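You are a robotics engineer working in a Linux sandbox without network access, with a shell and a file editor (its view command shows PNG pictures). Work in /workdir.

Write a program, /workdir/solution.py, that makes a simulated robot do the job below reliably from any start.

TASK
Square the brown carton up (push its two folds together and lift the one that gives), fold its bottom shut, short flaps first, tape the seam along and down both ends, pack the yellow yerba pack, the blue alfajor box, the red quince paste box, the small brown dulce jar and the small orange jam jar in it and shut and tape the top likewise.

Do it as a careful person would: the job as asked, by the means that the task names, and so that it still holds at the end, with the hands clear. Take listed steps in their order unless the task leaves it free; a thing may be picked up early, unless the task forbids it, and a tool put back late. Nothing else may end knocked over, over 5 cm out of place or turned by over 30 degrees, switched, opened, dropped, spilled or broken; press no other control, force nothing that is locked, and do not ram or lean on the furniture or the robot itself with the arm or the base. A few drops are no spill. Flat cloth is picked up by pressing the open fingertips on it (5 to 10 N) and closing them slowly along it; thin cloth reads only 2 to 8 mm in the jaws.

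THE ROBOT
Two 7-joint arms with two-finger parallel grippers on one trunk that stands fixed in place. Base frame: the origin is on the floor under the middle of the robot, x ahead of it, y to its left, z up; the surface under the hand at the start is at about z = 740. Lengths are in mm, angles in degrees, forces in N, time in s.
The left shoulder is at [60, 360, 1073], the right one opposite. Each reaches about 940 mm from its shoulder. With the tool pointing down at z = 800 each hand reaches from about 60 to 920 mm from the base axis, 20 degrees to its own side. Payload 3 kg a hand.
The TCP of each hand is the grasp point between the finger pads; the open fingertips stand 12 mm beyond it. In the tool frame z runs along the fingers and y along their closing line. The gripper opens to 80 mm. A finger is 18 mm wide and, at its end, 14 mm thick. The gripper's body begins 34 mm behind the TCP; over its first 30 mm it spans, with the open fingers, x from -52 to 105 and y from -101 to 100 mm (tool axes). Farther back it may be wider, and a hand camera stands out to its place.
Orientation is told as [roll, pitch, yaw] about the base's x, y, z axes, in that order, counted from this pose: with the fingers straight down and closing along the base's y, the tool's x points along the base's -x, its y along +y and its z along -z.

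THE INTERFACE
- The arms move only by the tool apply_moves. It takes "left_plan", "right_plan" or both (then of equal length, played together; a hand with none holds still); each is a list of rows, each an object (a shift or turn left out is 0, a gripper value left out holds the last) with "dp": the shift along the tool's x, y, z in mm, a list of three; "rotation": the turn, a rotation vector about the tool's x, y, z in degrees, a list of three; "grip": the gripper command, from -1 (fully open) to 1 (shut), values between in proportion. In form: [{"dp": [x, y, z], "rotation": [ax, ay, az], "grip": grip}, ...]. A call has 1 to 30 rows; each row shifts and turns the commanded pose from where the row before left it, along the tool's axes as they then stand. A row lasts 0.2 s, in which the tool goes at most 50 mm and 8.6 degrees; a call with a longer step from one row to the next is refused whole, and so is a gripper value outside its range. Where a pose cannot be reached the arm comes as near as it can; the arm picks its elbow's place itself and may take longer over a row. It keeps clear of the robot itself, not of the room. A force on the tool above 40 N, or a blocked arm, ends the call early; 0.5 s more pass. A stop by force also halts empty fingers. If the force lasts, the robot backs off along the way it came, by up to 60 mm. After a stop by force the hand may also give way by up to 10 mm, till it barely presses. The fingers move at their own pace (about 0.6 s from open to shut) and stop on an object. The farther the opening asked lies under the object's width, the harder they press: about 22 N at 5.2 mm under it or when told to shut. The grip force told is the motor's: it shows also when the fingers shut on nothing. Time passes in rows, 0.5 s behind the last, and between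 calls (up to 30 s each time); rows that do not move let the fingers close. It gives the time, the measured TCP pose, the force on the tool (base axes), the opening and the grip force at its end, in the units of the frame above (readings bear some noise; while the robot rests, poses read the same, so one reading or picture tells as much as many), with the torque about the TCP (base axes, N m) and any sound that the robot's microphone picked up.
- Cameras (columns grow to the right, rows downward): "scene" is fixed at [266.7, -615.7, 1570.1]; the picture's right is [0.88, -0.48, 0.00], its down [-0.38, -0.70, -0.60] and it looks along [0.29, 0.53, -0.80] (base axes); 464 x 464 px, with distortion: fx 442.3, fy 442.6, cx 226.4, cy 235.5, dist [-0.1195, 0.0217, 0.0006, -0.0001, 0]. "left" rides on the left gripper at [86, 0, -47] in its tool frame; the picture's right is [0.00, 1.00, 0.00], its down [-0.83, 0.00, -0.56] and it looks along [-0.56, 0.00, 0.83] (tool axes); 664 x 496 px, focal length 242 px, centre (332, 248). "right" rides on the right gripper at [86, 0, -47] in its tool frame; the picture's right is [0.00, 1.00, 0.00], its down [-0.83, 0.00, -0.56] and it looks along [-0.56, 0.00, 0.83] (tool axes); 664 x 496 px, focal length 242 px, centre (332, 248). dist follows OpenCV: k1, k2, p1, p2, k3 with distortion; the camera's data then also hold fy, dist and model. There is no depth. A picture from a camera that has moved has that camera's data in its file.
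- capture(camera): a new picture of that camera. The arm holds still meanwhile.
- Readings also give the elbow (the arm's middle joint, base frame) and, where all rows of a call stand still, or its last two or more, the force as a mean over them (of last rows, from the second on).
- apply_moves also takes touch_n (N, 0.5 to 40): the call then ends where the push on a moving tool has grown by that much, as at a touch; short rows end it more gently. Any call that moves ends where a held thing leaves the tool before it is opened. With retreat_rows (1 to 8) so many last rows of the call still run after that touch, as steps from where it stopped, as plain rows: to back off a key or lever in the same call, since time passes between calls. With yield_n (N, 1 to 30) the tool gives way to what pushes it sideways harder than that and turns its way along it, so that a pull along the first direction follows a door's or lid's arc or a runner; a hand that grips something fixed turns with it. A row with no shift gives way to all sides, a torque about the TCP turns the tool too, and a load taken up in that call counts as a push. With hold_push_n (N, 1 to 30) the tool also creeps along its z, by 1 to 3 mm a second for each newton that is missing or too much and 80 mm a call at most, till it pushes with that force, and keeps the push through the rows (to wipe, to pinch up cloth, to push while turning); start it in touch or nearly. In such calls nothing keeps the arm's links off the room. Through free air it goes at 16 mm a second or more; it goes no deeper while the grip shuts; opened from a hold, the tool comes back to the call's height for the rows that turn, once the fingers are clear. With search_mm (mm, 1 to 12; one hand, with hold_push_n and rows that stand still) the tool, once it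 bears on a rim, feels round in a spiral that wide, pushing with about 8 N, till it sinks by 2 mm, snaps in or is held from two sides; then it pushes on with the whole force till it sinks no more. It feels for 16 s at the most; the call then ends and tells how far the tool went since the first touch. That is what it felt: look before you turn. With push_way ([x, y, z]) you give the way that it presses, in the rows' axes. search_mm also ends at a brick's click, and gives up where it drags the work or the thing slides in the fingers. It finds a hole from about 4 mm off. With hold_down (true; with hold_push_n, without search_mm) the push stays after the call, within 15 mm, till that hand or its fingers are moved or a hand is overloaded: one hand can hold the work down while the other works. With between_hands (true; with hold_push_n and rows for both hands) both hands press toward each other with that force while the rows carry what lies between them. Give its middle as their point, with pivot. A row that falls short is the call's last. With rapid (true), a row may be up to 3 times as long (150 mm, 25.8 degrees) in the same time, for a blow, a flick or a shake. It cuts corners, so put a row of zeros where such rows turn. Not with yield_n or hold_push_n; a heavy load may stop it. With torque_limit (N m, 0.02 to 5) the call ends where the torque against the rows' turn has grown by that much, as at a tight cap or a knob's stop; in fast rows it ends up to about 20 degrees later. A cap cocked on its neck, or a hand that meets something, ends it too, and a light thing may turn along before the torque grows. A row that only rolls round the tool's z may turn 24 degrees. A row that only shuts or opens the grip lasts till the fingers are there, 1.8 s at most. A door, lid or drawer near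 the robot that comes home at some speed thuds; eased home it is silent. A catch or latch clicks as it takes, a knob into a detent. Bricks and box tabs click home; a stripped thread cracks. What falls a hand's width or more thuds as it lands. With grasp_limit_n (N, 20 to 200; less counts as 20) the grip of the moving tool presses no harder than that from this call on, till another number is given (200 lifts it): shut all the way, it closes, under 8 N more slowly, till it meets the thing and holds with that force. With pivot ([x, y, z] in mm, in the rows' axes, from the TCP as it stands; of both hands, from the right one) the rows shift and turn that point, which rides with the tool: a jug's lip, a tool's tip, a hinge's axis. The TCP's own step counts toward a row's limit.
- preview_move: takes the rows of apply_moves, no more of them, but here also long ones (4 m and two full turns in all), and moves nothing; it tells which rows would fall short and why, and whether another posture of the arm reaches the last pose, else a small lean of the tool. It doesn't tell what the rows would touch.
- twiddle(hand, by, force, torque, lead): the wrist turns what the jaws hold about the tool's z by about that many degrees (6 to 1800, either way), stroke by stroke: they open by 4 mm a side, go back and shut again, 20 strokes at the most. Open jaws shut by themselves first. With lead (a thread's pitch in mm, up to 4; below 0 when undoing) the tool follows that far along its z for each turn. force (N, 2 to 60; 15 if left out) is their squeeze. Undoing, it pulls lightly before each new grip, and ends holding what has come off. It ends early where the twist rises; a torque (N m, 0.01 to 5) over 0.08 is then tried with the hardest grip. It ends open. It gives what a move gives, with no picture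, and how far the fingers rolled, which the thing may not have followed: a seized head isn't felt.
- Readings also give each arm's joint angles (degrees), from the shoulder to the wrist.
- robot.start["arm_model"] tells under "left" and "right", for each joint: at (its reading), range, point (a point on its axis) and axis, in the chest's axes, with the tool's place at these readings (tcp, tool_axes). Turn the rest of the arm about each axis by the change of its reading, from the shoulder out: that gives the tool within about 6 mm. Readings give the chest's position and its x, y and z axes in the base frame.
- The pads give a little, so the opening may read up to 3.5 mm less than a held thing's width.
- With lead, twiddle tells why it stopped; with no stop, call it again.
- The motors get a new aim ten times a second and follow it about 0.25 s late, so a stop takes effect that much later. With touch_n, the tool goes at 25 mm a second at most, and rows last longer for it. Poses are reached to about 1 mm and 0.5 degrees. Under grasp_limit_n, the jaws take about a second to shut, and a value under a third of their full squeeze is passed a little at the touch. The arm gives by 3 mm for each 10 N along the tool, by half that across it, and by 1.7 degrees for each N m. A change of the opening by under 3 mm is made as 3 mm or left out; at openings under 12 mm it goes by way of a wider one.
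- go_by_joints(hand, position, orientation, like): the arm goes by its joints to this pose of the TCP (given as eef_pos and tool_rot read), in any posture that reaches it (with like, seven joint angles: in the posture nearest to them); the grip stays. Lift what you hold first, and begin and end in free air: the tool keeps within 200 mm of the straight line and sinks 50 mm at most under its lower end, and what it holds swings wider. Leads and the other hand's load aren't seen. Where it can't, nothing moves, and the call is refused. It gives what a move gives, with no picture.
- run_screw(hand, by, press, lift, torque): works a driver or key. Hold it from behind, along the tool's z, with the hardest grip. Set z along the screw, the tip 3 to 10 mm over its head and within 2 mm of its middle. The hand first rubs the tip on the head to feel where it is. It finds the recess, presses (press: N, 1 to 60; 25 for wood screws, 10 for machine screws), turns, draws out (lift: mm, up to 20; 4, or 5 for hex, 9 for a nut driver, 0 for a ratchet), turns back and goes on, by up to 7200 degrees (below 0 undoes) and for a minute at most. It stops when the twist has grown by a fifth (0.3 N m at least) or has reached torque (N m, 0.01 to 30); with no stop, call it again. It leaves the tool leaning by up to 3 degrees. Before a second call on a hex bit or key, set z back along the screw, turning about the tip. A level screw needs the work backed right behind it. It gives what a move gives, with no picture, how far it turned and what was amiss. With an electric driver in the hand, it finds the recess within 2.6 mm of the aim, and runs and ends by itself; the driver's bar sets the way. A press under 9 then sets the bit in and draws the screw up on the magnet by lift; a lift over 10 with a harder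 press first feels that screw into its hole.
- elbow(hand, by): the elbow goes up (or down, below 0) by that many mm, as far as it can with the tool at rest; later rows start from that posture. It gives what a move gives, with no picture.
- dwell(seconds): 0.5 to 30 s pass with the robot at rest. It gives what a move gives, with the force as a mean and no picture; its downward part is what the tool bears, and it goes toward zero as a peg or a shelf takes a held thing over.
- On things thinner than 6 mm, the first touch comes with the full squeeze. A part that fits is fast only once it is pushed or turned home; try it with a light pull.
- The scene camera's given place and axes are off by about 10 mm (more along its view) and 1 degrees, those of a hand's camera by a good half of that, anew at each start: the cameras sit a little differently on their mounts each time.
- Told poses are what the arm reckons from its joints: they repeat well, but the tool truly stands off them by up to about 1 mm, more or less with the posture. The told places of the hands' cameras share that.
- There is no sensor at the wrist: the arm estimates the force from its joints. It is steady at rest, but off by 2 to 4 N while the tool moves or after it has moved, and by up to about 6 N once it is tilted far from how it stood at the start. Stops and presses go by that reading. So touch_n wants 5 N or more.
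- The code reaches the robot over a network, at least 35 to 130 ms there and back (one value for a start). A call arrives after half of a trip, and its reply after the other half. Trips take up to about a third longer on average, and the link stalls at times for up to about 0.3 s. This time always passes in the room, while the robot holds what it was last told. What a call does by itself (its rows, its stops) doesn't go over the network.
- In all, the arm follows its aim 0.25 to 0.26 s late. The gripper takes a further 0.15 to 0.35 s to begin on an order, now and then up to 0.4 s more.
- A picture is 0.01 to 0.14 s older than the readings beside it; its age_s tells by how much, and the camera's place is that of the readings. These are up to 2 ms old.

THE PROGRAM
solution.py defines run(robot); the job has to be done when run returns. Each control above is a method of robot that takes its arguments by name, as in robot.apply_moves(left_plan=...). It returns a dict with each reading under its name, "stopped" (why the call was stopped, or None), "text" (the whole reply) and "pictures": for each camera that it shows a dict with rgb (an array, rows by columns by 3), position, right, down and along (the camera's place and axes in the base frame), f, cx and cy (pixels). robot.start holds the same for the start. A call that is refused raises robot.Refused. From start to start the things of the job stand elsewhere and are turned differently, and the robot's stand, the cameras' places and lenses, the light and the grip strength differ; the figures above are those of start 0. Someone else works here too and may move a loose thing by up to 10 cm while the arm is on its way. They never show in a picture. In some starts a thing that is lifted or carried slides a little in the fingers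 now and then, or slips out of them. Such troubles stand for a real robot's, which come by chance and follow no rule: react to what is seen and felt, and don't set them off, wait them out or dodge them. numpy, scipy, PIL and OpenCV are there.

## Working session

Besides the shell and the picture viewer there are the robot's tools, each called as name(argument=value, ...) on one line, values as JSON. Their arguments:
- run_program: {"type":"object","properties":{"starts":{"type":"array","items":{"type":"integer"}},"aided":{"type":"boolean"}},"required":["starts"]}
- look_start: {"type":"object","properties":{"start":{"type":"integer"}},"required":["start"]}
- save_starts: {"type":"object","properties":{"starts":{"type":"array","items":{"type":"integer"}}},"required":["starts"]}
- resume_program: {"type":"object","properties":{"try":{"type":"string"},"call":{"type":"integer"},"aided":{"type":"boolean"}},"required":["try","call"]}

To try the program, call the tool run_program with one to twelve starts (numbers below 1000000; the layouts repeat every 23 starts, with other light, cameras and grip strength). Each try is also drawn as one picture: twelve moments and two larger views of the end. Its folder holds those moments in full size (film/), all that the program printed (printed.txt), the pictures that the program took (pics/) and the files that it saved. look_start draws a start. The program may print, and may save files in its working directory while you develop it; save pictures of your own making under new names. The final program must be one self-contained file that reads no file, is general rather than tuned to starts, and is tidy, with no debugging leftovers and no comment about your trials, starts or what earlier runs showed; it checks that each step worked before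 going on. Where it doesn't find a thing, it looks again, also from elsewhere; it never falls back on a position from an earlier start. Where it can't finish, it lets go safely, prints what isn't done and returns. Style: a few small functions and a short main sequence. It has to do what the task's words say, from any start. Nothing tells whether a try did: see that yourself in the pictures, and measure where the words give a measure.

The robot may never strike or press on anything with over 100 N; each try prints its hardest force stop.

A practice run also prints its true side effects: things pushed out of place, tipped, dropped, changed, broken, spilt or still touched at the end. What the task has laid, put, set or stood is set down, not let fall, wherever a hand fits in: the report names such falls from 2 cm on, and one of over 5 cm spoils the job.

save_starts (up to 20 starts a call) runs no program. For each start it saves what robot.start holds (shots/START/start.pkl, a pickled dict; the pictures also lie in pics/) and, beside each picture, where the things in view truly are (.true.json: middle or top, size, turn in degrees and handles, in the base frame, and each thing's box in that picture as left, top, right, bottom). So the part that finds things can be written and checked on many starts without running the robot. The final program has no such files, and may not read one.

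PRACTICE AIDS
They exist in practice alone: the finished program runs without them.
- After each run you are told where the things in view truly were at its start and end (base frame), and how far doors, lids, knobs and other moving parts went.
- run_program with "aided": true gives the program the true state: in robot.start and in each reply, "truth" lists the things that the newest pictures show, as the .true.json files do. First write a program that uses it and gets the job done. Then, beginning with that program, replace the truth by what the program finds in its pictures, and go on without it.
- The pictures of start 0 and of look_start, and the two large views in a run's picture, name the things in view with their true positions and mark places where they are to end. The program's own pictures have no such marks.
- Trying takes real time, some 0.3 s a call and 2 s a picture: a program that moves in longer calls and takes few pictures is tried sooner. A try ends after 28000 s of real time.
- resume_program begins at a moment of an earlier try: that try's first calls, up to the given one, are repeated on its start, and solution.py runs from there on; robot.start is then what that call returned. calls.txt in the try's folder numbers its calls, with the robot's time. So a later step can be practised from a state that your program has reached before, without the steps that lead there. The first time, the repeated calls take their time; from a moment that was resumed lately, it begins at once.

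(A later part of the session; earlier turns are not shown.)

```bash
cat /tmp/mock.txt | tail -40; cat /tmp/bash_jobs.1000/dd39ded24d98/stdout; cat /tmp/bash_jobs.1000/dd39ded24d98/rc; cd /workdir; md5sum solution.py dev/solution_113.py; ls; ls dev
```

```text
0 298      4s cage1:30/233  (523 -136 16) g32 m[22] 1s cage0:19/126  (534 -159 35) g44 m[19,21,20,32,27] 3s cage0:33/153 J11 H (-16, 8, -1) J12 J13 J14 J15OK {'6:lim': 7} 20s 
2 348      6s cage0:21/217  (541 -175 19) g30 m[22] 1s cage0:18/108  (574 -213 26) g65 m[18,29,20,32,22] 5s cage0:33/152 [alf 1 l12] H (-16, 8, -1)OK {} 23s 
3 400      6s cage1:30/196  (595 -255 -8) g8 m[4] 1s cage2:19/140  (548 -241 28) g31 m[18,29,19,32,22] 3s cage0:28/121 H (-16, 8, -1)OK {} 20s 
4 496     (598 -166 21) g57 m[8,26] 50s cage1:27/233 J6  (642 -195 17) g33 m[25] 1s cage2:19/161  (601 -176 21) g59 m[12,29,16,32,19] 41s cage0:33/153 H (-16, 8, -1) [dul 0 l24] J14 [dul 0 l18] J15 J17OK {} 103s 
1 496     (598 -166 21) g142 m[8,26] 76s cage0:18/233  (641 -166 11) g33 m[20] 1s cage2:20/161  (601 -176 21) g110 m[12,29,16,32,19] 84s cage0:33/153 J11 H (-16, 8, -1) J12 [qui 0 l12] [qui 0 l-24] [qui 0 l18] J13 J14 J15OK {} 172s 
6 398      22s cage0:21/233  (500 -177 1) g28 m[29] 1s cage2:20/161  (541 -133 36) g65 m[18,21,20,32,27] 18s cage0:33/153 J11 H (-16, 8, -1) J12 J13 J14 J15OK {} 52s 
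7 446      12s cage1:21/219  (582 -211 20) g34 m[20] 1s cage0:24/122  (570 -218 27) g51 m[18,29,20,32,22] 8s cage0:33/153 H (-16, 8, -1)OK {} 31s 
5 448      54s cage0:18/233  (596 -124 19) g31 m[20] 1s cage0:26/161  (589 -185 25) g75 m[16,29,22,32,22] 36s cage0:33/153 H (-16, 8, -1)OK {} 100s 
9 202      1s cage1:31/233  (463 -173 16) g34 m[18] 2s cage2:16/84  (457 -127 49) g15 m[20,26,13,32,27] 3s cage0:30/153 J11 H (-16, 8, -1) J12 J13 J14 J15OK {} 17s 
8 348      12s cage1:29/218  (477 -210 2) g30 m[26] 1s cage2:19/134  (546 -146 34) g48 m[18,21,19,32,27] 9s cage0:33/153 H (-16, 8, -1) J13OK {} 33s 
10 346      3s cage1:23/201  (492 -222 12) g30 m[23] 2s cage2:19/157  (531 -248 34) g67 m[19,28,18,32,25] 3s cage0:33/153 H (-16, 8, -1)OK {} 19s 
11 448      11s cage1:27/233  (593 -199 17) g37 m[29] 1s cage0:20/120  (568 -204 28) g34 m[19,29,20,32,28] 10s cage0:33/153 H (-16, 8, -1) J12 J14 J15OK {} 33s 
12 348      15s cage1:29/233  (532 -167 -7) g35 m[28] 1s cage0:15/138  (546 -146 34) g71 m[18,21,19,32,27] 9s cage0:32/153 J11 H (-16, 8, -1) J12 J13 J14OK {} 35s 
14 350      9s cage0:21/171  (599 -237 -8) g13 m[20] 1s cage2:19/119  (574 -213 26) g54 m[18,29,20,32,22] 7s cage0:32/122 H (-16, 8, -1) J14 J15OK {} 28s 
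15 348      8s cage0:21/206  (586 -259 19) g25 m[18] 1s cage2:19/97  (546 -146 34) g31 m[18,21,19,32,27] 7s cage0:32/143 H (-16, 8, -1) J12OK {} 26s 
13 446     61s cage0:18/233  (591 -196 16) g49 m[25] 1s cage0:21/161  (589 -185 25) g121 m[16,29,22,32,22] 33s cage0:33/153 J11 H (-16, 8, -1) J13 J14 J15OK {} 104s 
16 448      14s cage0:18/209  (551 -254 19) g19 m[15] 1s cage0:19/108  (556 -240 26) g20 m[14,29,18,32,19] 8s cage0:33/144 J11 H (-8, 12, -1) J12 J13 J14OK {} 34s 
17 200  (441 -176 -18) g22 m[8,11] (441 -176 -18) g22 m[8,11]   1s cage1:30/206 J6 J6  (446 -221 18) g20 m[9] 3s cage2:16/76  (458 -130 50) g23 m[22,26,14,32,27] 2s cage0:32/141 H (-16, 8, -1) J15 J17 J17OK {} 17s 
18 396      5s cage1:28/222  (541 -231 16) g31 m[20] 2s cage0:19/120  (558 -229 27) g28 m[18,29,18,32,22] 3s cage0:33/153 H (-16, 8, -1) [qui 0 l-24] [qui 0 l-30] [qui 0 l0] J13 J14 J15OK {} 21s 
19 400      12s cage0:21/226  (572 -182 20) g31 m[20] 1s cage0:24/129  (567 -178 29) g41 m[18,27,20,32,28] 7s cage0:33/153 J11 H (-16, 8, -1) J12 J13 J15OK {} 30s 
20 398      23s cage1:28/233  (549 -118 18) g33 m[20] 1s cage0:22/117  (541 -133 36) g53 m[18,21,20,32,27] 16s cage0:33/153 J11 H (-16, 8, -1) J12 J13 J14 J15OK {} 51s 
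22 398      9s cage1:28/233  (548 -167 13) g34 m[29] 1s cage0:18/105  (567 -178 29) g46 m[17,27,20,32,28] 9s cage0:33/153 [alf 0 l-30] H (-16, 8, -1) J14 J15OK {} 30s 
dd3768620254ae2d43cd679788e43bb6  solution.py
dd3768620254ae2d43cd679788e43bb6  dev/solution_113.py
__pycache__
dev
pics
runs
shots
solution.py
start0
a.png
addlay.py
aik.py
aik0.py
b.png
b.sh
bak068
bak074
bak079
bak082
bak093
bak094
bak095
bak103
bak109
bak111
bak113
c1.py
c2.py
c3.py
c4.py
c5.py
cam.py
clamp0.py
cmp.py
cs.py
e1.py
e10.py
e11.py
e12.py
e13.py
e14.py
e15.py
e16.py
e17.py
e18.py
e19.py
e2.py
e3.py
e4.py
e5.py
e6.py
e6.sh
e7.py
e8.py
e9.py
ed.py
exp1.py
exp2.py
exp3.py
exp4.py
exp5.py
exp6.py
fin.sh
fl.py
fl2.py
flap0.py
g1.py
g10.py
g11.py
g12.py
g13.py
g14.py
g15.py
g16.py
g2.py
g3.py
g4.py
g5.py
g6.py
g7.py
g8.py
g9.py
gun0.py
k1.py
k10.py
k11.py
k12.py
k2.py
k3.py
k4.py
k5.py
k6.py
k7.py
k8.py
k9.py
kin.py
lay.py
layouts.json
lg.sh
lib0.py
m0.png
m1.png
m1.txt
m2.txt
mk.sh
mk2.sh
mklay.py
mock.py
mont.py
mounts034.pkl
p0.py
p1.py
p2.py
p3.py
p4.py
p5.py
p6.py
p7.py
p8.py
pk.py
q1.py
q2.py
q3.py
q4.py
q5.py
q6.py
q7.py
q8.py
q9.py
rp.py
s1.py
sites
sites.py
solution_111.py
solution_113.py
src
t.py
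t1.py
tape0.py
tp.py
tr.py
v.py
v1.py
v2.py
v3.py
v4.py
v5.py
v6.py
variant.txt
vf.pycat: /tmp/bash_jobs.1000/dd39ded24d98/rc: No such file or directory
```

```bash
sleep 60; tail -3 /tmp/mock.txt; wc -l /tmp/mock.txt; cat /tmp/bash_jobs.1000/dd39ded24d98/stdout | tail -10; cat /tmp/bash_jobs.1000/dd39ded24d98/rc; ps aux | grep mock | head
```

```text
20 398      23s cage1:28/233  (549 -118 18) g33 m[20] 1s cage0:22/117  (541 -133 36) g53 m[18,21,20,32,27] 16s cage0:33/153 J11 H (-16, 8, -1) J12 J13 J14 J15OK {} 51s 
22 398      9s cage1:28/233  (548 -167 13) g34 m[29] 1s cage0:18/105  (567 -178 29) g46 m[17,27,20,32,28] 9s cage0:33/153 [alf 0 l-30] H (-16, 8, -1) J14 J15OK {} 30s 
21 498  (628 -51 -20) g39 m[30,27] (628 -51 -20) g39 m[30,27]  (600 -166 20) g130 m[6,27] 72s cage1:28/233  (643 -109 1) g27 m[28] 1s cage2:20/161  (603 -176 21) g66 m[12,29,14,32,19] 79s cage0:33/153 H (-16, 8, -1) J14 [jam 0 l18]OK {} 162s 
23 /tmp/mock.txt
14 350      9s cage0:21/171  (599 -237 -8) g13 m[20] 1s cage2:19/119  (574 -213 26) g54 m[18,29,20,32,22] 7s cage0:32/122 H (-16, 8, -1) J14 J15OK {} 28s 
15 348      8s cage0:21/206  (586 -259 19) g25 m[18] 1s cage2:19/97  (546 -146 34) g31 m[18,21,19,32,27] 7s cage0:32/143 H (-16, 8, -1) J12OK {} 26s 
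13 446     61s cage0:18/233  (591 -196 16) g49 m[25] 1s cage0:21/161  (589 -185 25) g121 m[16,29,22,32,22] 33s cage0:33/153 J11 H (-16, 8, -1) J13 J14 J15OK {} 104s 
16 448      14s cage0:18/209  (551 -254 19) g19 m[15] 1s cage0:19/108  (556 -240 26) g20 m[14,29,18,32,19] 8s cage0:33/144 J11 H (-8, 12, -1) J12 J13 J14OK {} 34s 
17 200  (441 -176 -18) g22 m[8,11] (441 -176 -18) g22 m[8,11]   1s cage1:30/206 J6 J6  (446 -221 18) g20 m[9] 3s cage2:16/76  (458 -130 50) g23 m[22,26,14,32,27] 2s cage0:32/141 H (-16, 8, -1) J15 J17 J17OK {} 17s 
18 396      5s cage1:28/222  (541 -231 16) g31 m[20] 2s cage0:19/120  (558 -229 27) g28 m[18,29,18,32,22] 3s cage0:33/153 H (-16, 8, -1) [qui 0 l-24] [qui 0 l-30] [qui 0 l0] J13 J14 J15OK {} 21s 
19 400      12s cage0:21/226  (572 -182 20) g31 m[20] 1s cage0:24/129  (567 -178 29) g41 m[18,27,20,32,28] 7s cage0:33/153 J11 H (-16, 8, -1) J12 J13 J15OK {} 30s 
20 398      23s cage1:28/233  (549 -118 18) g33 m[20] 1s cage0:22/117  (541 -133 36) g53 m[18,21,20,32,27] 16s cage0:33/153 J11 H (-16, 8, -1) J12 J13 J14 J15OK {} 51s 
22 398      9s cage1:28/233  (548 -167 13) g34 m[29] 1s cage0:18/105  (567 -178 29) g46 m[17,27,20,32,28] 9s cage0:33/153 [alf 0 l-30] H (-16, 8, -1) J14 J15OK {} 30s 
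21 498  (628 -51 -20) g39 m[30,27] (628 -51 -20) g39 m[30,27]  (600 -166 20) g130 m[6,27] 72s cage1:28/233  (643 -109 1) g27 m[28] 1s cage2:20/161  (603 -176 21) g66 m[12,29,14,32,19] 79s cage0:33/153 H (-16, 8, -1) J14 [jam 0 l18]OK {} 162s 
0
agent    28871  0.0  0.0   4320  2652 ?        S    05:01   0:00 grep mock
```

```bash
cd /workdir/dev; diff -r bak113 src 2>/dev/null | head -200; ls bak113; cat fin.sh
```

```text
diff -r bak113/a_base.py src/a_base.py
243a244,245
>     if len(poses) > 1:                              # from an upright upper arm, the course may go either way round
>         cost += 0.2 * np.maximum(15 - np.abs(courses[:, 0, 1]), 0)
322c324
<                 hitch = re.search(r'row (\d+).*blocked', reply['stopped'] or '')
---
>                 hitch = re.search(r'row (\d+).*blocked(?!.*arm on something)', reply['stopped'] or '')
diff -r bak113/e_plans.py src/e_plans.py
186a187,198
> def outwards(pose, lean):
>     """The turn that makes the right hand's fingers point away from its shoulder, for a longer reach."""
>     return spin(lean * unit(np.cross(pose[:3, 3] - SHOULDER, (0, 0, 1))))
> 
> 
> def drawing_strokes(start, way, lean, yaw):
>     """The fingertips come down on the gun's roll, and drag it along."""
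>     on = shift(*apply(start, (36, 9, 29))[:2], TABLE + 62) @ outwards(start, lean) @ rz(yaw) @ DOWN
>     return [(6, {'right': [on @ shift(0, 0, -100), on]}), (8, {'right': [way @ on]}),
>             (25, {'right': [way @ on @ shift(0, 0, -100)]})]
> 
> 
192,193c204,205
<     outwards = spin(lean * unit(np.cross(start[:3, 3] - SHOULDER, (0, 0, 1))))
<     hand, over = shift(0, 0, 2 + lean / 3) @ outwards @ rz(heading(start) + camera) @ DOWN, 180 * (start[2, 2] < 0)
---
>     hand = shift(0, 0, 2 + lean / 3) @ outwards(start, lean) @ rz(heading(start) + camera) @ DOWN
>     over = 180 * (start[2, 2] < 0)
diff -r bak113/f_steps.py src/f_steps.py
203a204,219
> def draw_gun_in(scene, gun, home):
>     """Drags the gun towards its home, where the way is free."""
>     def merit(way):
>         body = swept([blend(start, way @ start, f) for f in (0.5, 1)], GUN_BALLS)
>         return 5 * min(least_gap(body, scene.blocks(gun, table=False)), 10) - norm((way @ start - home)[:2, 3])
> 
>     rig, start = scene.rig, gun.boxes()[0][0]
>     way = max((shift(far * cos(a), far * sin(a)) for a in range(0, 360, 15) for far in (80, 160)), key=merit)
>     strokes = easiest(scene, [drawing_strokes(start, way, lean, yaw) for lean in (0, 16, 28) for yaw in (0, 180)], gun)
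>     scene.approach(strokes, 20, gun)
>     rig.move(strokes[0][1], strokes[0][0], touch_n=6)
>     rig.move({'right': [way @ rig.pose['right']]}, strokes[1][0], hold_push_n=10)
>     rig.follow(strokes[2:])
>     gun.pose = way @ gun.pose
> 
> 
205c221
<     """Lays the gun on its plate again, at its home or a little nearer."""
---
>     """Lays the gun on its plate again, at its home or a little nearer; one that is hard to get at is drawn in."""
208a225,226
>     if ease(scene, strokes, gun) < -8:
>         return draw_gun_in(scene, gun, home)
219c237
<     for _ in range(3):
---
>     for _ in range(4):
a_base.py
b_cam.py
c_things.py
d_scene.py
e_plans.py
f_steps.py
mk.sh
old
x_dev.py
#!/bin/bash
cd /workdir/dev/src; cat a_base.py b_cam.py c_things.py d_scene.py e_plans.py f_steps.py > /workdir/solution.py
python3 -c "compile(open('/workdir/solution.py').read(),'s','exec')"; wc -l /workdir/solution.py; md5sum /workdir/solution.py
```

```bash
cd /workdir/dev && ./fin.sh && cp /workdir/solution.py solution_119.py && rm -rf bak119 && cp -r src bak119
```

```text
1848 /workdir/solution.py
90267869017a06343d5e6024ba2f8c74  /workdir/solution.py
```

run_program(starts=[6001,6002,6003,6004,6005,6006,6007,6008,6009,6010,6011,6012])

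```text
start 6001: the program ran to its end; ended at 1092 s after 596 calls; force stops 0; side effects: none; picture: runs/119_start6001/film.png
truly, at the start (base frame, mm): brown carton middle [669.0, -41.0, 742.0], turned -96.0 degrees; yellow yerba pack middle [826.0, 294.0, 775.0], turned 8.0 degrees; brown carton inside top [625.0, -37.0, 823.0], turned -96.0 degrees; blue alfajor box middle [813.0, 385.0, 771.0], turned 8.0 degrees; red quince paste box middle [846.0, 160.0, 767.0], turned 8.0 degrees; small brown dulce jar middle [786.0, 212.0, 779.0], turned 8.0 degrees; small orange jam jar middle [888.0, 227.0, 779.0], turned 8.0 degrees; brown carton back bottom flap middle [563.0, -191.0, 751.0], turned to 0.0 degrees (shut 90.0, open 0.0); brown carton back wall middle [654.0, -200.0, 751.0], turned to 178.0 degrees (shut 90.0, open 0.0); brown carton right bottom flap middle [563.0, -232.0, 745.0], turned to -0.0 degrees (shut 90.0, open 0.0); brown carton front bottom flap middle [578.0, -32.0, 742.0], turned to 0.0 degrees (shut 90.0, open 0.0); brown carton left bottom flap middle [586.0, 7.0, 748.0], turned to 0.0 degrees (shut 90.0, open 0.0); brown carton left wall middle [673.0, -1.0, 748.0], turned to 2.0 degrees (shut 90.0, open 0.0); brown carton back top flap middle [745.0, -209.0, 751.0], turned to 0.0 degrees (shut 90.0, open 0.0); brown carton front top flap middle [760.0, -50.0, 742.0], turned to 0.0 degrees (shut 90.0, open 0.0); brown carton left top flap middle [760.0, -9.0, 748.0], turned to 0.0 degrees (shut 90.0, open 0.0)
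truly, at the end (base frame, mm): brown carton middle [554.0, -104.0, 792.0], turned 23.0 degrees; brown carton right top flap middle [664.0, -148.0, 839.0], turned to 90.0 degrees (shut 90.0, open 0.0); brown carton left top flap middle [513.0, -208.0, 839.0], turned to 90.0 degrees (shut 90.0, open 0.0); brown carton front top flap middle [570.0, -141.0, 843.0], turned to 90.3 degrees (shut 90.0, open 0.0); brown carton back top flap middle [608.0, -215.0, 843.0], turned to 90.2 degrees (shut 90.0, open 0.0); brown carton right wall middle [701.0, -131.0, 792.0], turned to 87.6 degrees (shut 90.0, open 0.0); brown carton left wall middle [476.0, -225.0, 792.0], turned to 87.6 degrees (shut 90.0, open 0.0); brown carton back wall middle [623.0, -252.0, 792.0], turned to 92.4 degrees (shut 90.0, open 0.0); red tape gun middle [714.0, -452.0, 769.0], turned -20.0 degrees; green parts tray middle [828.0, 281.0, 746.0], turned 8.0 degrees
truly, parts that move: brown carton back bottom flap turns from 90 (shut) to 0 (open) degrees: 0 at the start, 0 to 90.3 on the way, 90 at the end; brown carton back wall turns from 90 (shut) to 0 (open) degrees: 178 at the start, 45.8 to 178 on the way, 92.4 at the end; brown carton right bottom flap turns from 90 (shut) to 0 (open) degrees: -0 at the start, -0 to 164.8 on the way, 89.7 at the end; brown carton front bottom flap turns from 90 (shut) to 0 (open) degrees: 0 at the start, 0 to 90.3 on the way, 90 at the end; brown carton left bottom flap turns from 90 (shut) to 0 (open) degrees: 0 at the start, 0 to 164.8 on the way, 89.7 at the end; brown carton left wall turns from 90 (shut) to 0 (open) degrees: 2 at the start, 2 to 134.2 on the way, 87.6 at the end; brown carton back top flap turns from 90 (shut) to 0 (open) degrees: 0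 at the start, -66.5 to 90.2 on the way, 90.2 at the end; brown carton front top flap turns from 90 (shut) to 0 (open) degrees: 0 at the start, -66.2 to 90.3 on the way, 90.3 at the end
The carton is packed and taped.

start 6002: the program ran to its end; ended at 1139 s after 645 calls; force stops 0; side effects: none; picture: runs/119_start6002/film.png
truly, at the start (base frame, mm): brown carton middle [581.0, -251.0, 742.0], turned -84.0 degrees; yellow yerba pack middle [772.0, 74.0, 775.0], turned -99.0 degrees; brown carton inside top [537.0, -256.0, 823.0], turned -84.0 degrees; blue alfajor box middle [862.0, 59.0, 771.0], turned -99.0 degrees; red quince paste box middle [638.0, 96.0, 767.0], turned -99.0 degrees; small brown dulce jar middle [706.0, 138.0, 779.0], turned -99.0 degrees; small orange jam jar middle [689.0, 35.0, 779.0], turned -99.0 degrees; brown carton back wall middle [597.0, -410.0, 751.0], turned to 178.0 degrees (shut 90.0, open 0.0); brown carton back bottom flap middle [506.0, -420.0, 751.0], turned to 0.0 degrees (shut 90.0, open 0.0); brown carton back top flap middle [688.0, -401.0, 751.0], turned to 0.0 degrees (shut 90.0, open 0.0); brown carton front bottom flap middle [490.0, -261.0, 742.0], turned to 0.0 degrees (shut 90.0, open 0.0); brown carton left wall middle [577.0, -211.0, 748.0], turned to 2.0 degrees (shut 90.0, open 0.0); brown carton left bottom flap middle [490.0, -220.0, 748.0], turned to 0.0 degrees (shut 90.0, open 0.0); brown carton front top flap middle [672.0, -242.0, 742.0], turned to 0.0 degrees (shut 90.0, open 0.0); green parts tray middle [759.0, 76.0, 746.0], turned -99.0 degrees; brown carton left top flap middle [664.0, -203.0, 748.0], turned to 0.0 degrees (shut 90.0, open 0.0)
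truly, at the end (base frame, mm): brown carton middle [513.0, -107.0, 792.0], turned 31.0 degrees; brown carton right top flap middle [628.0, -135.0, 839.0], turned to 89.8 degrees (shut 90.0, open 0.0); brown carton left top flap middle [487.0, -216.0, 839.0], turned to 89.8 degrees (shut 90.0, open 0.0); brown carton front top flap middle [534.0, -142.0, 843.0], turned to 90.1 degrees (shut 90.0, open 0.0); brown carton back top flap middle [581.0, -209.0, 843.0], turned to 90.1 degrees (shut 90.0, open 0.0); brown carton right wall middle [662.0, -113.0, 792.0], turned to 87.6 degrees (shut 90.0, open 0.0); brown carton left wall middle [453.0, -238.0, 792.0], turned to 87.6 degrees (shut 90.0, open 0.0); brown carton back wall middle [602.0, -244.0, 792.0], turned to 92.4 degrees (shut 90.0, open 0.0); green parts tray middle [759.0, 76.0, 746.0], turned -99.0 degrees; red tape gun middle [638.0, -665.0, 769.0], turned 17.0 degrees
truly, parts that move: brown carton back wall turns from 90 (shut) to 0 (open) degrees: 178 at the start, 45.8 to 178 on the way, 92.4 at the end; brown carton back bottom flap turns from 90 (shut) to 0 (open) degrees: 0 at the start, 0 to 90.3 on the way, 90 at the end; brown carton back top flap turns from 90 (shut) to 0 (open) degrees: 0 at the start, -67.1 to 90.1 on the way, 90.1 at the end; brown carton front bottom flap turns from 90 (shut) to 0 (open) degrees: 0 at the start, -0.2 to 90.3 on the way, 90 at the end; brown carton left wall turns from 90 (shut) to 0 (open) degrees: 2 at the start, 2 to 134.2 on the way, 87.6 at the end; brown carton left bottom flap turns from 90 (shut) to 0 (open) degrees: 0 at the start, 0 to 165 on the way, 89.7 at the end; brown carton front top flap turns from 90 (shut) to 0 (open) degrees: 0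 at the start, -65.4 to 90.1 on the way, 90.1 at the end; brown carton left top flap turns from 90 (shut) to 0 (open) degrees: 0 at the start, -1 to 99.3 on the way, 89.8 at the end
The carton is packed and taped.

start 6003: the program ran to its end; ended at 1123 s after 684 calls; force stops 0; side effects: none; picture: runs/119_start6003/film.png
truly, at the start (base frame, mm): brown carton middle [521.0, -183.0, 742.0], turned -124.0 degrees; yellow yerba pack middle [627.0, 173.0, 775.0], turned 76.0 degrees; brown carton inside top [484.0, -158.0, 823.0], turned -124.0 degrees; blue alfajor box middle [538.0, 196.0, 771.0], turned 76.0 degrees; red quince paste box middle [758.0, 140.0, 767.0], turned 76.0 degrees; small brown dulce jar middle [687.0, 104.0, 779.0], turned 76.0 degrees; small orange jam jar middle [712.0, 205.0, 779.0], turned 76.0 degrees; brown carton left wall middle [543.0, -149.0, 748.0], turned to 2.0 degrees (shut 90.0, open 0.0); brown carton left top flap middle [616.0, -198.0, 748.0], turned to 0.0 degrees (shut 90.0, open 0.0); brown carton left bottom flap middle [471.0, -101.0, 748.0], turned to 0.0 degrees (shut 90.0, open 0.0); brown carton front top flap middle [597.0, -233.0, 742.0], turned to 0.0 degrees (shut 90.0, open 0.0); brown carton front bottom flap middle [445.0, -132.0, 742.0], turned to 0.0 degrees (shut 90.0, open 0.0); brown carton back wall middle [432.0, -316.0, 751.0], turned to 178.0 degrees (shut 90.0, open 0.0); brown carton back top flap middle [508.0, -366.0, 751.0], turned to 0.0 degrees (shut 90.0, open 0.0); brown carton back bottom flap middle [356.0, -265.0, 751.0], turned to 0.0 degrees (shut 90.0, open 0.0); brown carton right wall middle [410.0, -349.0, 745.0], turned to 2.0 degrees (shut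 90.0, open 0.0)
truly, at the end (base frame, mm): brown carton middle [473.0, -96.0, 792.0], turned 36.0 degrees; brown carton right top flap middle [590.0, -115.0, 839.0], turned to 89.7 degrees (shut 90.0, open 0.0); brown carton left top flap middle [456.0, -207.0, 839.0], turned to 89.7 degrees (shut 90.0, open 0.0); brown carton front top flap middle [496.0, -130.0, 843.0], turned to 90.0 degrees (shut 90.0, open 0.0); brown carton left wall middle [424.0, -232.0, 792.0], turned to 87.6 degrees (shut 90.0, open 0.0); brown carton back top flap middle [550.0, -193.0, 843.0], turned to 90.0 degrees (shut 90.0, open 0.0); brown carton right wall middle [622.0, -90.0, 792.0], turned to 87.6 degrees (shut 90.0, open 0.0); brown carton back wall middle [573.0, -226.0, 792.0], turned to 92.4 degrees (shut 90.0, open 0.0); green parts tray middle [640.0, 170.0, 746.0], turned 76.0 degrees; red tape gun middle [506.0, -537.0, 769.0], turned -12.0 degrees; carton leaflet middle [813.0, -251.0, 873.0], turned -93.0 degrees
truly, parts that move: brown carton left wall turns from 90 (shut) to 0 (open) degrees: 2 at the start, 2 to 131.7 on the way, 87.6 at the end; brown carton left top flap turns from 90 (shut) to 0 (open) degrees: 0 at the start, -1 to 99.2 on the way, 89.7 at the end; brown carton left bottom flap turns from 90 (shut) to 0 (open) degrees: 0 at the start, 0 to 164.8 on the way, 89.7 at the end; brown carton front top flap turns from 90 (shut) to 0 (open) degrees: 0 at the start, -65 to 90 on the way, 90 at the end; brown carton front bottom flap turns from 90 (shut) to 0 (open) degrees: 0 at the start, -0.2 to 90.3 on the way, 90 at the end; brown carton back wall turns from 90 (shut) to 0 (open) degrees: 178 at the start, 48.3 to 178 on the way, 92.4 at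 the end; brown carton back top flap turns from 90 (shut) to 0 (open) degrees: 0 at the start, -66.6 to 90 on the way, 90 at the end; brown carton back bottom flap turns from 90 (shut) to 0 (open) degrees: 0 at the start, 0 to 90.2 on the way, 90 at the end
Trying to tape the top: stopped in row 5 (right hand): the held thing left the tool; the commanded pose is now the measured one.
The carton is packed and taped.

start 6004: the program ran to its end; ended at 1105 s after 652 calls; force stops 0; side effects: none; picture: runs/119_start6004/film.png
truly, at the start (base frame, mm): yellow yerba pack middle [738.0, 192.0, 775.0], turned 65.0 degrees; brown carton inside top [706.0, -156.0, 823.0], turned -112.0 degrees; blue alfajor box middle [654.0, 231.0, 771.0], turned 65.0 degrees; red quince paste box middle [860.0, 136.0, 767.0], turned 65.0 degrees; small brown dulce jar middle [784.0, 114.0, 779.0], turned 65.0 degrees; small orange jam jar middle [828.0, 208.0, 779.0], turned 65.0 degrees; brown carton back bottom flap middle [603.0, -287.0, 751.0], turned to 0.0 degrees (shut 90.0, open 0.0); brown carton front bottom flap middle [663.0, -138.0, 742.0], turned to 0.0 degrees (shut 90.0, open 0.0); brown carton right bottom flap middle [592.0, -326.0, 745.0], turned to -0.0 degrees (shut 90.0, open 0.0); brown carton left bottom flap middle [681.0, -103.0, 748.0], turned to 0.0 degrees (shut 90.0, open 0.0); brown carton back wall middle [688.0, -321.0, 751.0], turned to 178.0 degrees (shut 90.0, open 0.0); brown carton left wall middle [762.0, -135.0, 748.0], turned to 2.0 degrees (shut 90.0, open 0.0); green parts tray middle [749.0, 187.0, 746.0], turned 65.0 degrees; brown carton back top flap middle [773.0, -355.0, 751.0], turned to 0.0 degrees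 (shut 90.0, open 0.0); brown carton front top flap middle [832.0, -206.0, 742.0], turned to 0.0 degrees (shut 90.0, open 0.0)
truly, at the end (base frame, mm): brown carton middle [556.0, -102.0, 792.0], turned 22.0 degrees; brown carton left top flap middle [514.0, -206.0, 839.0], turned to 89.7 degrees (shut 90.0, open 0.0); brown carton right top flap middle [665.0, -147.0, 839.0], turned to 89.7 degrees (shut 90.0, open 0.0); brown carton back top flap middle [608.0, -214.0, 843.0], turned to 90.0 degrees (shut 90.0, open 0.0); brown carton front top flap middle [571.0, -140.0, 843.0], turned to 90.0 degrees (shut 90.0, open 0.0); brown carton left wall middle [477.0, -223.0, 792.0], turned to 87.6 degrees (shut 90.0, open 0.0); brown carton right wall middle [703.0, -131.0, 792.0], turned to 87.6 degrees (shut 90.0, open 0.0); brown carton back wall middle [624.0, -251.0, 792.0], turned to 92.4 degrees (shut 90.0, open 0.0); green parts tray middle [750.0, 187.0, 746.0], turned 65.0 degrees; red tape gun middle [692.0, -588.0, 769.0], turned 11.0 degrees
truly, parts that move: brown carton back bottom flap turns from 90 (shut) to 0 (open) degrees: 0 at the start, 0 to 90.2 on the way, 90 at the end; brown carton front bottom flap turns from 90 (shut) to 0 (open) degrees: 0 at the start, -0.2 to 90.3 on the way, 90 at the end; brown carton right bottom flap turns from 90 (shut) to 0 (open) degrees: -0 at the start, -0 to 164.4 on the way, 89.7 at the end; brown carton left bottom flap turns from 90 (shut) to 0 (open) degrees: 0 at the start, 0 to 164.4 on the way, 89.7 at the end; brown carton back wall turns from 90 (shut) to 0 (open) degrees: 178 at the start, 45.8 to 178 on the way, 92.4 at the end; brown carton left wall turns from 90 (shut) to 0 (open) degrees: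 2 at the start, 2 to 134.2 on the way, 87.6 at the end; brown carton back top flap turns from 90 (shut) to 0 (open) degrees: 0 at the start, -66.3 to 90 on the way, 90 at the end; brown carton front top flap turns from 90 (shut) to 0 (open) degrees: 0 at the start, -64.4 to 90.1 on the way, 90 at the end
The carton is packed and taped.

start 6005: the program ran to its end; ended at 1057 s after 628 calls; force stops 0; side effects: none; picture: runs/119_start6005/film.png
truly, at the start (base frame, mm): brown carton middle [560.0, -235.0, 742.0], turned -90.0 degrees; yellow yerba pack middle [721.0, 64.0, 775.0], turned -112.0 degrees; brown carton inside top [515.0, -235.0, 823.0], turned -90.0 degrees; blue alfajor box middle [806.0, 29.0, 771.0], turned -112.0 degrees; red quince paste box middle [596.0, 115.0, 767.0], turned -112.0 degrees; small brown dulce jar middle [671.0, 140.0, 779.0], turned -112.0 degrees; small orange jam jar middle [632.0, 44.0, 779.0], turned -112.0 degrees; brown carton back wall middle [560.0, -395.0, 751.0], turned to 178.0 degrees (shut 90.0, open 0.0); brown carton back bottom flap middle [469.0, -395.0, 751.0], turned to 0.0 degrees (shut 90.0, open 0.0); green parts tray middle [709.0, 69.0, 746.0], turned -112.0 degrees; brown carton front bottom flap middle [469.0, -235.0, 742.0], turned to 0.0 degrees (shut 90.0, open 0.0); brown carton left bottom flap middle [473.0, -195.0, 748.0], turned to 0.0 degrees (shut 90.0, open 0.0); brown carton left wall middle [560.0, -195.0, 748.0], turned to 2.0 degrees (shut 90.0, open 0.0); brown carton right bottom flap middle [472.0, -435.0, 745.0], turned to -0.0 degrees (shut 90.0, open 0.0); brown carton right wall middle [560.0, -435.0, 745.0], turned to 2.0 degrees (shut 90.0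, open 0.0); brown carton back top flap middle [651.0, -395.0, 751.0], turned to 0.0 degrees (shut 90.0, open 0.0)
truly, at the end (base frame, mm): brown carton middle [524.0, -144.0, 792.0], turned 28.0 degrees; brown carton right top flap middle [637.0, -179.0, 839.0], turned to 89.8 degrees (shut 90.0, open 0.0); brown carton left top flap middle [492.0, -251.0, 839.0], turned to 89.8 degrees (shut 90.0, open 0.0); brown carton front top flap middle [543.0, -180.0, 843.0], turned to 90.1 degrees (shut 90.0, open 0.0); brown carton back top flap middle [587.0, -250.0, 843.0], turned to 90.1 degrees (shut 90.0, open 0.0); brown carton right wall middle [673.0, -159.0, 792.0], turned to 87.6 degrees (shut 90.0, open 0.0); brown carton left wall middle [457.0, -272.0, 792.0], turned to 87.6 degrees (shut 90.0, open 0.0); brown carton back wall middle [606.0, -286.0, 792.0], turned to 92.4 degrees (shut 90.0, open 0.0); green parts tray middle [709.0, 69.0, 746.0], turned -112.0 degrees; red tape gun middle [580.0, -634.0, 769.0], turned 0.0 degrees
truly, parts that move: brown carton back wall turns from 90 (shut) to 0 (open) degrees: 178 at the start, 46.2 to 178 on the way, 92.4 at the end; brown carton back bottom flap turns from 90 (shut) to 0 (open) degrees: 0 at the start, 0 to 90.3 on the way, 90 at the end; brown carton front bottom flap turns from 90 (shut) to 0 (open) degrees: 0 at the start, -0.2 to 90.3 on the way, 90 at the end; brown carton left bottom flap turns from 90 (shut) to 0 (open) degrees: 0 at the start, 0 to 165.1 on the way, 89.7 at the end; brown carton left wall turns from 90 (shut) to 0 (open) degrees: 2 at the start, 2 to 133.8 on the way, 87.6 at the end; brown carton right bottom flap turns from 90 (shut) to 0 (open) degrees: -0 at the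 start, -0 to 165.4 on the way, 89.7 at the end; brown carton right wall turns from 90 (shut) to 0 (open) degrees: 2 at the start, 2 to 133.8 on the way, 87.6 at the end; brown carton back top flap turns from 90 (shut) to 0 (open) degrees: 0 at the start, -66.6 to 90.1 on the way, 90.1 at the end
The carton is packed and taped.

start 6006: the program ran to its end; ended at 1104 s after 651 calls; force stops 0; side effects: none; picture: runs/119_start6006/film.png
truly, at the start (base frame, mm): brown carton middle [610.0, -235.0, 742.0], turned -90.0 degrees; yellow yerba pack middle [567.0, 80.0, 775.0], turned 158.0 degrees; brown carton inside top [565.0, -235.0, 823.0], turned -90.0 degrees; blue alfajor box middle [533.0, -5.0, 771.0], turned 158.0 degrees; red quince paste box middle [618.0, 205.0, 767.0], turned 158.0 degrees; small brown dulce jar middle [643.0, 130.0, 779.0], turned 158.0 degrees; small orange jam jar middle [547.0, 169.0, 779.0], turned 158.0 degrees; green parts tray middle [572.0, 92.0, 746.0], turned 158.0 degrees; brown carton left wall middle [610.0, -195.0, 748.0], turned to 2.0 degrees (shut 90.0, open 0.0); brown carton left bottom flap middle [523.0, -195.0, 748.0], turned to 0.0 degrees (shut 90.0, open 0.0); brown carton front bottom flap middle [519.0, -235.0, 742.0], turned to 0.0 degrees (shut 90.0, open 0.0); brown carton back wall middle [610.0, -395.0, 751.0], turned to 178.0 degrees (shut 90.0, open 0.0); brown carton back bottom flap middle [519.0, -395.0, 751.0], turned to 0.0 degrees (shut 90.0, open 0.0); brown carton left top flap middle [697.0, -195.0, 748.0], turned to 0.0 degrees (shut 90.0, open 0.0); brown carton front top flap middle [701.0, -235.0, 742.0], turned to 0.0 degrees (shut 90.0, open 0.0);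 brown carton back top flap middle [701.0, -395.0, 751.0], turned to 0.0 degrees (shut 90.0, open 0.0)
truly, at the end (base frame, mm): brown carton middle [496.0, -176.0, 792.0], turned 29.0 degrees; brown carton right top flap middle [610.0, -208.0, 839.0], turned to 89.8 degrees (shut 90.0, open 0.0); brown carton left top flap middle [466.0, -284.0, 839.0], turned to 89.8 degrees (shut 90.0, open 0.0); brown carton front top flap middle [515.0, -212.0, 843.0], turned to 90.1 degrees (shut 90.0, open 0.0); brown carton back top flap middle [560.0, -280.0, 843.0], turned to 90.1 degrees (shut 90.0, open 0.0); brown carton right wall middle [645.0, -187.0, 792.0], turned to 87.6 degrees (shut 90.0, open 0.0); brown carton left wall middle [431.0, -305.0, 792.0], turned to 87.6 degrees (shut 90.0, open 0.0); brown carton back wall middle [580.0, -316.0, 792.0], turned to 92.4 degrees (shut 90.0, open 0.0); green parts tray middle [572.0, 92.0, 746.0], turned 158.0 degrees; red tape gun middle [627.0, -638.0, 769.0], turned 1.0 degrees
truly, parts that move: brown carton left wall turns from 90 (shut) to 0 (open) degrees: 2 at the start, 2 to 128.7 on the way, 87.6 at the end; brown carton left bottom flap turns from 90 (shut) to 0 (open) degrees: 0 at the start, 0 to 164.6 on the way, 89.7 at the end; brown carton front bottom flap turns from 90 (shut) to 0 (open) degrees: 0 at the start, -0.1 to 90.3 on the way, 90 at the end; brown carton back wall turns from 90 (shut) to 0 (open) degrees: 178 at the start, 51.3 to 178 on the way, 92.4 at the end; brown carton back bottom flap turns from 90 (shut) to 0 (open) degrees: 0 at the start, 0 to 90.3 on the way, 90 at the end; brown carton left top flap turns from 90 (shut) to 0 (open) degrees: 0 at the start, 0 to 100.7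 on the way, 89.8 at the end; brown carton front top flap turns from 90 (shut) to 0 (open) degrees: 0 at the start, -65.4 to 90.2 on the way, 90.1 at the end; brown carton back top flap turns from 90 (shut) to 0 (open) degrees: 0 at the start, -67.1 to 90.1 on the way, 90.1 at the end
The carton is packed and taped.

start 6007: the program ran to its end; ended at 1247 s after 752 calls; force stops 0; side effects: none; picture: runs/119_start6007/film.png
truly, at the start (base frame, mm): brown carton middle [619.0, -287.0, 742.0], turned -66.0 degrees; yellow yerba pack middle [812.0, 95.0, 775.0], turned 155.0 degrees; brown carton inside top [578.0, -305.0, 823.0], turned -66.0 degrees; blue alfajor box middle [773.0, 12.0, 771.0], turned 155.0 degrees; red quince paste box middle [869.0, 218.0, 767.0], turned 155.0 degrees; small brown dulce jar middle [891.0, 141.0, 779.0], turned 155.0 degrees; small orange jam jar middle [796.0, 185.0, 779.0], turned 155.0 degrees; brown carton left bottom flap middle [523.0, -285.0, 748.0], turned to 0.0 degrees (shut 90.0, open 0.0); brown carton front bottom flap middle [536.0, -324.0, 742.0], turned to 0.0 degrees (shut 90.0, open 0.0); brown carton left wall middle [603.0, -250.0, 748.0], turned to 2.0 degrees (shut 90.0, open 0.0); green parts tray middle [817.0, 107.0, 746.0], turned 155.0 degrees; brown carton back bottom flap middle [600.0, -470.0, 751.0], turned to 0.0 degrees (shut 90.0, open 0.0); brown carton left top flap middle [683.0, -215.0, 748.0], turned to 0.0 degrees (shut 90.0, open 0.0); brown carton front top flap middle [703.0, -251.0, 742.0], turned to 0.0 degrees (shut 90.0, open 0.0); brown carton back wall middle [683.0, -434.0, 751.0], turned to 178.0 degrees (shut 90.0, open 0.0)
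truly, at the end (base frame, mm): brown carton middle [557.0, -106.0, 792.0], turned 21.0 degrees; brown carton right top flap middle [666.0, -153.0, 839.0], turned to 89.9 degrees (shut 90.0, open 0.0); brown carton left top flap middle [513.0, -209.0, 839.0], turned to 89.9 degrees (shut 90.0, open 0.0); brown carton front top flap middle [571.0, -144.0, 843.0], turned to 90.2 degrees (shut 90.0, open 0.0); brown carton back top flap middle [607.0, -218.0, 843.0], turned to 90.1 degrees (shut 90.0, open 0.0); brown carton right wall middle [703.0, -137.0, 792.0], turned to 87.6 degrees (shut 90.0, open 0.0); brown carton left wall middle [476.0, -225.0, 792.0], turned to 87.6 degrees (shut 90.0, open 0.0); brown carton back wall middle [622.0, -256.0, 792.0], turned to 92.4 degrees (shut 90.0, open 0.0); green parts tray middle [818.0, 107.0, 746.0], turned 155.0 degrees; red tape gun middle [738.0, -635.0, 769.0], turned 24.0 degrees
truly, parts that move: brown carton left bottom flap turns from 90 (shut) to 0 (open) degrees: 0 at the start, 0 to 164.5 on the way, 89.7 at the end; brown carton front bottom flap turns from 90 (shut) to 0 (open) degrees: 0 at the start, -0.1 to 90.3 on the way, 90 at the end; brown carton left wall turns from 90 (shut) to 0 (open) degrees: 2 at the start, 2 to 134.4 on the way, 87.6 at the end; brown carton back bottom flap turns from 90 (shut) to 0 (open) degrees: 0 at the start, 0 to 90.2 on the way, 90 at the end; brown carton left top flap turns from 90 (shut) to 0 (open) degrees: 0 at the start, -0.1 to 100 on the way, 89.9 at the end; brown carton front top flap turns from 90 (shut) to 0 (open) degrees: 0 at the start, -65.8 to 90.2 on the way, 90.2 at the end; brown carton back wall turns from 90 (shut) to 0 (open) degrees: 178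 at the start, 45.6 to 178 on the way, 92.4 at the end; brown carton back top flap turns from 90 (shut) to 0 (open) degrees: 0 at the start, -66 to 90.2 on the way, 90.1 at the end
Trying to pack the alfajor box: stopped in row 7 (left hand): the held thing left the tool; the commanded pose is now the measured one.
The carton is packed and taped.

start 6008: the program ran to its end; ended at 1503 s after 915 calls; force stops 0; side effects: none; picture: runs/119_start6008/film.png
truly, at the start (base frame, mm): brown carton middle [598.0, -124.0, 742.0], turned -78.0 degrees; yellow yerba pack middle [677.0, 216.0, 775.0], turned -106.0 degrees; brown carton inside top [555.0, -134.0, 823.0], turned -78.0 degrees; blue alfajor box middle [766.0, 191.0, 771.0], turned -106.0 degrees; red quince paste box middle [547.0, 252.0, 767.0], turned -106.0 degrees; small brown dulce jar middle [619.0, 286.0, 779.0], turned -106.0 degrees; small orange jam jar middle [591.0, 186.0, 779.0], turned -106.0 degrees; green parts tray middle [664.0, 219.0, 746.0], turned -106.0 degrees; brown carton back wall middle [632.0, -281.0, 751.0], turned to 178.0 degrees (shut 90.0, open 0.0); brown carton back top flap middle [721.0, -262.0, 751.0], turned to 0.0 degrees (shut 90.0, open 0.0); brown carton back bottom flap middle [542.0, -300.0, 751.0], turned to 0.0 degrees (shut 90.0, open 0.0); brown carton left wall middle [590.0, -85.0, 748.0], turned to 2.0 degrees (shut 90.0, open 0.0); brown carton front top flap middle [688.0, -105.0, 742.0], turned to 0.0 degrees (shut 90.0, open 0.0); brown carton front bottom flap middle [509.0, -143.0, 742.0], turned to 0.0 degrees (shut 90.0, open 0.0); brown carton left top flap middle [676.0, -67.0, 748.0], turned to 0.0 degrees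 (shut 90.0, open 0.0); brown carton left bottom flap middle [505.0, -103.0, 748.0], turned to 0.0 degrees (shut 90.0, open 0.0)
truly, at the end (base frame, mm): brown carton middle [539.0, -117.0, 792.0], turned 26.0 degrees; brown carton right top flap middle [651.0, -156.0, 839.0], turned to 89.8 degrees (shut 90.0, open 0.0); brown carton left top flap middle [503.0, -223.0, 839.0], turned to 89.8 degrees (shut 90.0, open 0.0); brown carton front top flap middle [556.0, -154.0, 843.0], turned to 90.1 degrees (shut 90.0, open 0.0); brown carton back top flap middle [598.0, -225.0, 843.0], turned to 90.0 degrees (shut 90.0, open 0.0); brown carton right wall middle [687.0, -137.0, 792.0], turned to 87.6 degrees (shut 90.0, open 0.0); brown carton left wall middle [467.0, -242.0, 792.0], turned to 87.6 degrees (shut 90.0, open 0.0); brown carton back wall middle [615.0, -262.0, 792.0], turned to 92.4 degrees (shut 90.0, open 0.0); green parts tray middle [664.0, 219.0, 746.0], turned -106.0 degrees; red tape gun middle [683.0, -531.0, 769.0], turned -1.0 degrees
truly, parts that move: brown carton back wall turns from 90 (shut) to 0 (open) degrees: 178 at the start, 46 to 178 on the way, 92.4 at the end; brown carton back top flap turns from 90 (shut) to 0 (open) degrees: 0 at the start, -66.4 to 90 on the way, 90 at the end; brown carton back bottom flap turns from 90 (shut) to 0 (open) degrees: 0 at the start, 0 to 90.3 on the way, 90 at the end; brown carton left wall turns from 90 (shut) to 0 (open) degrees: 2 at the start, 2 to 134 on the way, 87.6 at the end; brown carton front top flap turns from 90 (shut) to 0 (open) degrees: 0 at the start, -64.8 to 90.1 on the way, 90.1 at the end; brown carton front bottom flap turns from 90 (shut) to 0 (open) degrees: 0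 at the start, 0 to 90.3 on the way, 90 at the end; brown carton left top flap turns from 90 (shut) to 0 (open) degrees: 0 at the start, -0.1 to 99.3 on the way, 89.8 at the end; brown carton left bottom flap turns from 90 (shut) to 0 (open) degrees: 0 at the start, 0 to 164.8 on the way, 89.7 at the end
Trying to tape the bottom: no tape holds the flaps along the seam and down both ends.
Trying to tape the bottom: no tape holds the flaps along the seam and down both ends.
Trying to pack the quince box: stopped in row 5 (left hand): the held thing left the tool; the commanded pose is now the measured one.
The carton is packed and taped.

start 6009: the program ran to its end; ended at 1109 s after 622 calls; force stops 0; side effects: none; picture: runs/119_start6009/film.png
truly, at the start (base frame, mm): brown carton middle [606.0, -113.0, 742.0], turned -103.0 degrees; yellow yerba pack middle [654.0, 174.0, 775.0], turned 95.0 degrees; brown carton inside top [563.0, -103.0, 823.0], turned -103.0 degrees; blue alfajor box middle [562.0, 166.0, 771.0], turned 95.0 degrees; red quince paste box middle [789.0, 186.0, 767.0], turned 95.0 degrees; small brown dulce jar middle [733.0, 129.0, 779.0], turned 95.0 degrees; small orange jam jar middle [724.0, 232.0, 779.0], turned 95.0 degrees; green parts tray middle [667.0, 175.0, 746.0], turned 95.0 degrees; brown carton back top flap middle [659.0, -290.0, 751.0], turned to 0.0 degrees (shut 90.0, open 0.0); brown carton back wall middle [570.0, -269.0, 751.0], turned to 178.0 degrees (shut 90.0, open 0.0); brown carton front top flap middle [695.0, -134.0, 742.0], turned to 0.0 degrees (shut 90.0, open 0.0); brown carton left top flap middle [701.0, -94.0, 748.0], turned to 0.0 degrees (shut 90.0, open 0.0); brown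 carton left wall middle [616.0, -74.0, 748.0], turned to 2.0 degrees (shut 90.0, open 0.0); brown carton back bottom flap middle [481.0, -248.0, 751.0], turned to 0.0 degrees (shut 90.0, open 0.0); brown carton front bottom flap middle [518.0, -93.0, 742.0], turned to 0.0 degrees (shut 90.0, open 0.0); brown carton left bottom flap middle [530.0, -55.0, 748.0], turned to 0.0 degrees (shut 90.0, open 0.0)
truly, at the end (base frame, mm): brown carton middle [481.0, -74.0, 792.0], turned 37.0 degrees; brown carton right top flap middle [599.0, -90.0, 839.0], turned to 89.7 degrees (shut 90.0, open 0.0); brown carton left top flap middle [467.0, -185.0, 839.0], turned to 89.7 degrees (shut 90.0, open 0.0); brown carton right wall middle [631.0, -64.0, 792.0], turned to 87.6 degrees (shut 90.0, open 0.0); brown carton front top flap middle [506.0, -106.0, 843.0], turned to 90.0 degrees (shut 90.0, open 0.0); brown carton left wall middle [436.0, -211.0, 792.0], turned to 87.6 degrees (shut 90.0, open 0.0); brown carton back top flap middle [561.0, -168.0, 843.0], turned to 90.0 degrees (shut 90.0, open 0.0); brown carton back wall middle [585.0, -201.0, 792.0], turned to 92.4 degrees (shut 90.0, open 0.0); green parts tray middle [667.0, 175.0, 746.0], turned 95.0 degrees; red tape gun middle [592.0, -532.0, 769.0], turned 15.0 degrees; carton leaflet middle [959.0, -42.0, 873.0], turned -87.0 degrees
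truly, parts that move: brown carton back top flap turns from 90 (shut) to 0 (open) degrees: 0 at the start, -66.2 to 90 on the way, 90 at the end; brown carton back wall turns from 90 (shut) to 0 (open) degrees: 178 at the start, 46 to 178 on the way, 92.4 at the end; brown carton front top flap turns from 90 (shut) to 0 (open) degrees: 0 at the start, -65.2 to 90.1 on the way, 90 at the end; brown carton left top flap turns from 90 (shut) to 0 (open) degrees: 0 at the start, 0 to 99.6 on the way, 89.7 at the end; brown carton left wall turns from 90 (shut) to 0 (open) degrees: 2 at the start, 2 to 134 on the way, 87.6 at the end; brown carton back bottom flap turns from 90 (shut) to 0 (open) degrees: 0 at the start, 0 to 90.2 on the way, 90 at the end; brown carton front bottom flap turns from 90 (shut) to 0 (open) degrees: 0 at the start, -0.3 to 90.3 on the way, 90 at the end; brown carton left bottom flap turns from 90 (shut) to 0 (open) degrees: 0 at the start, 0 to 164.6 on the way, 89.7 at the end
The carton is packed and taped.

start 6010: the program ran to its end; ended at 1110 s after 674 calls; force stops 0; side effects: none; picture: runs/119_start6010/film.png
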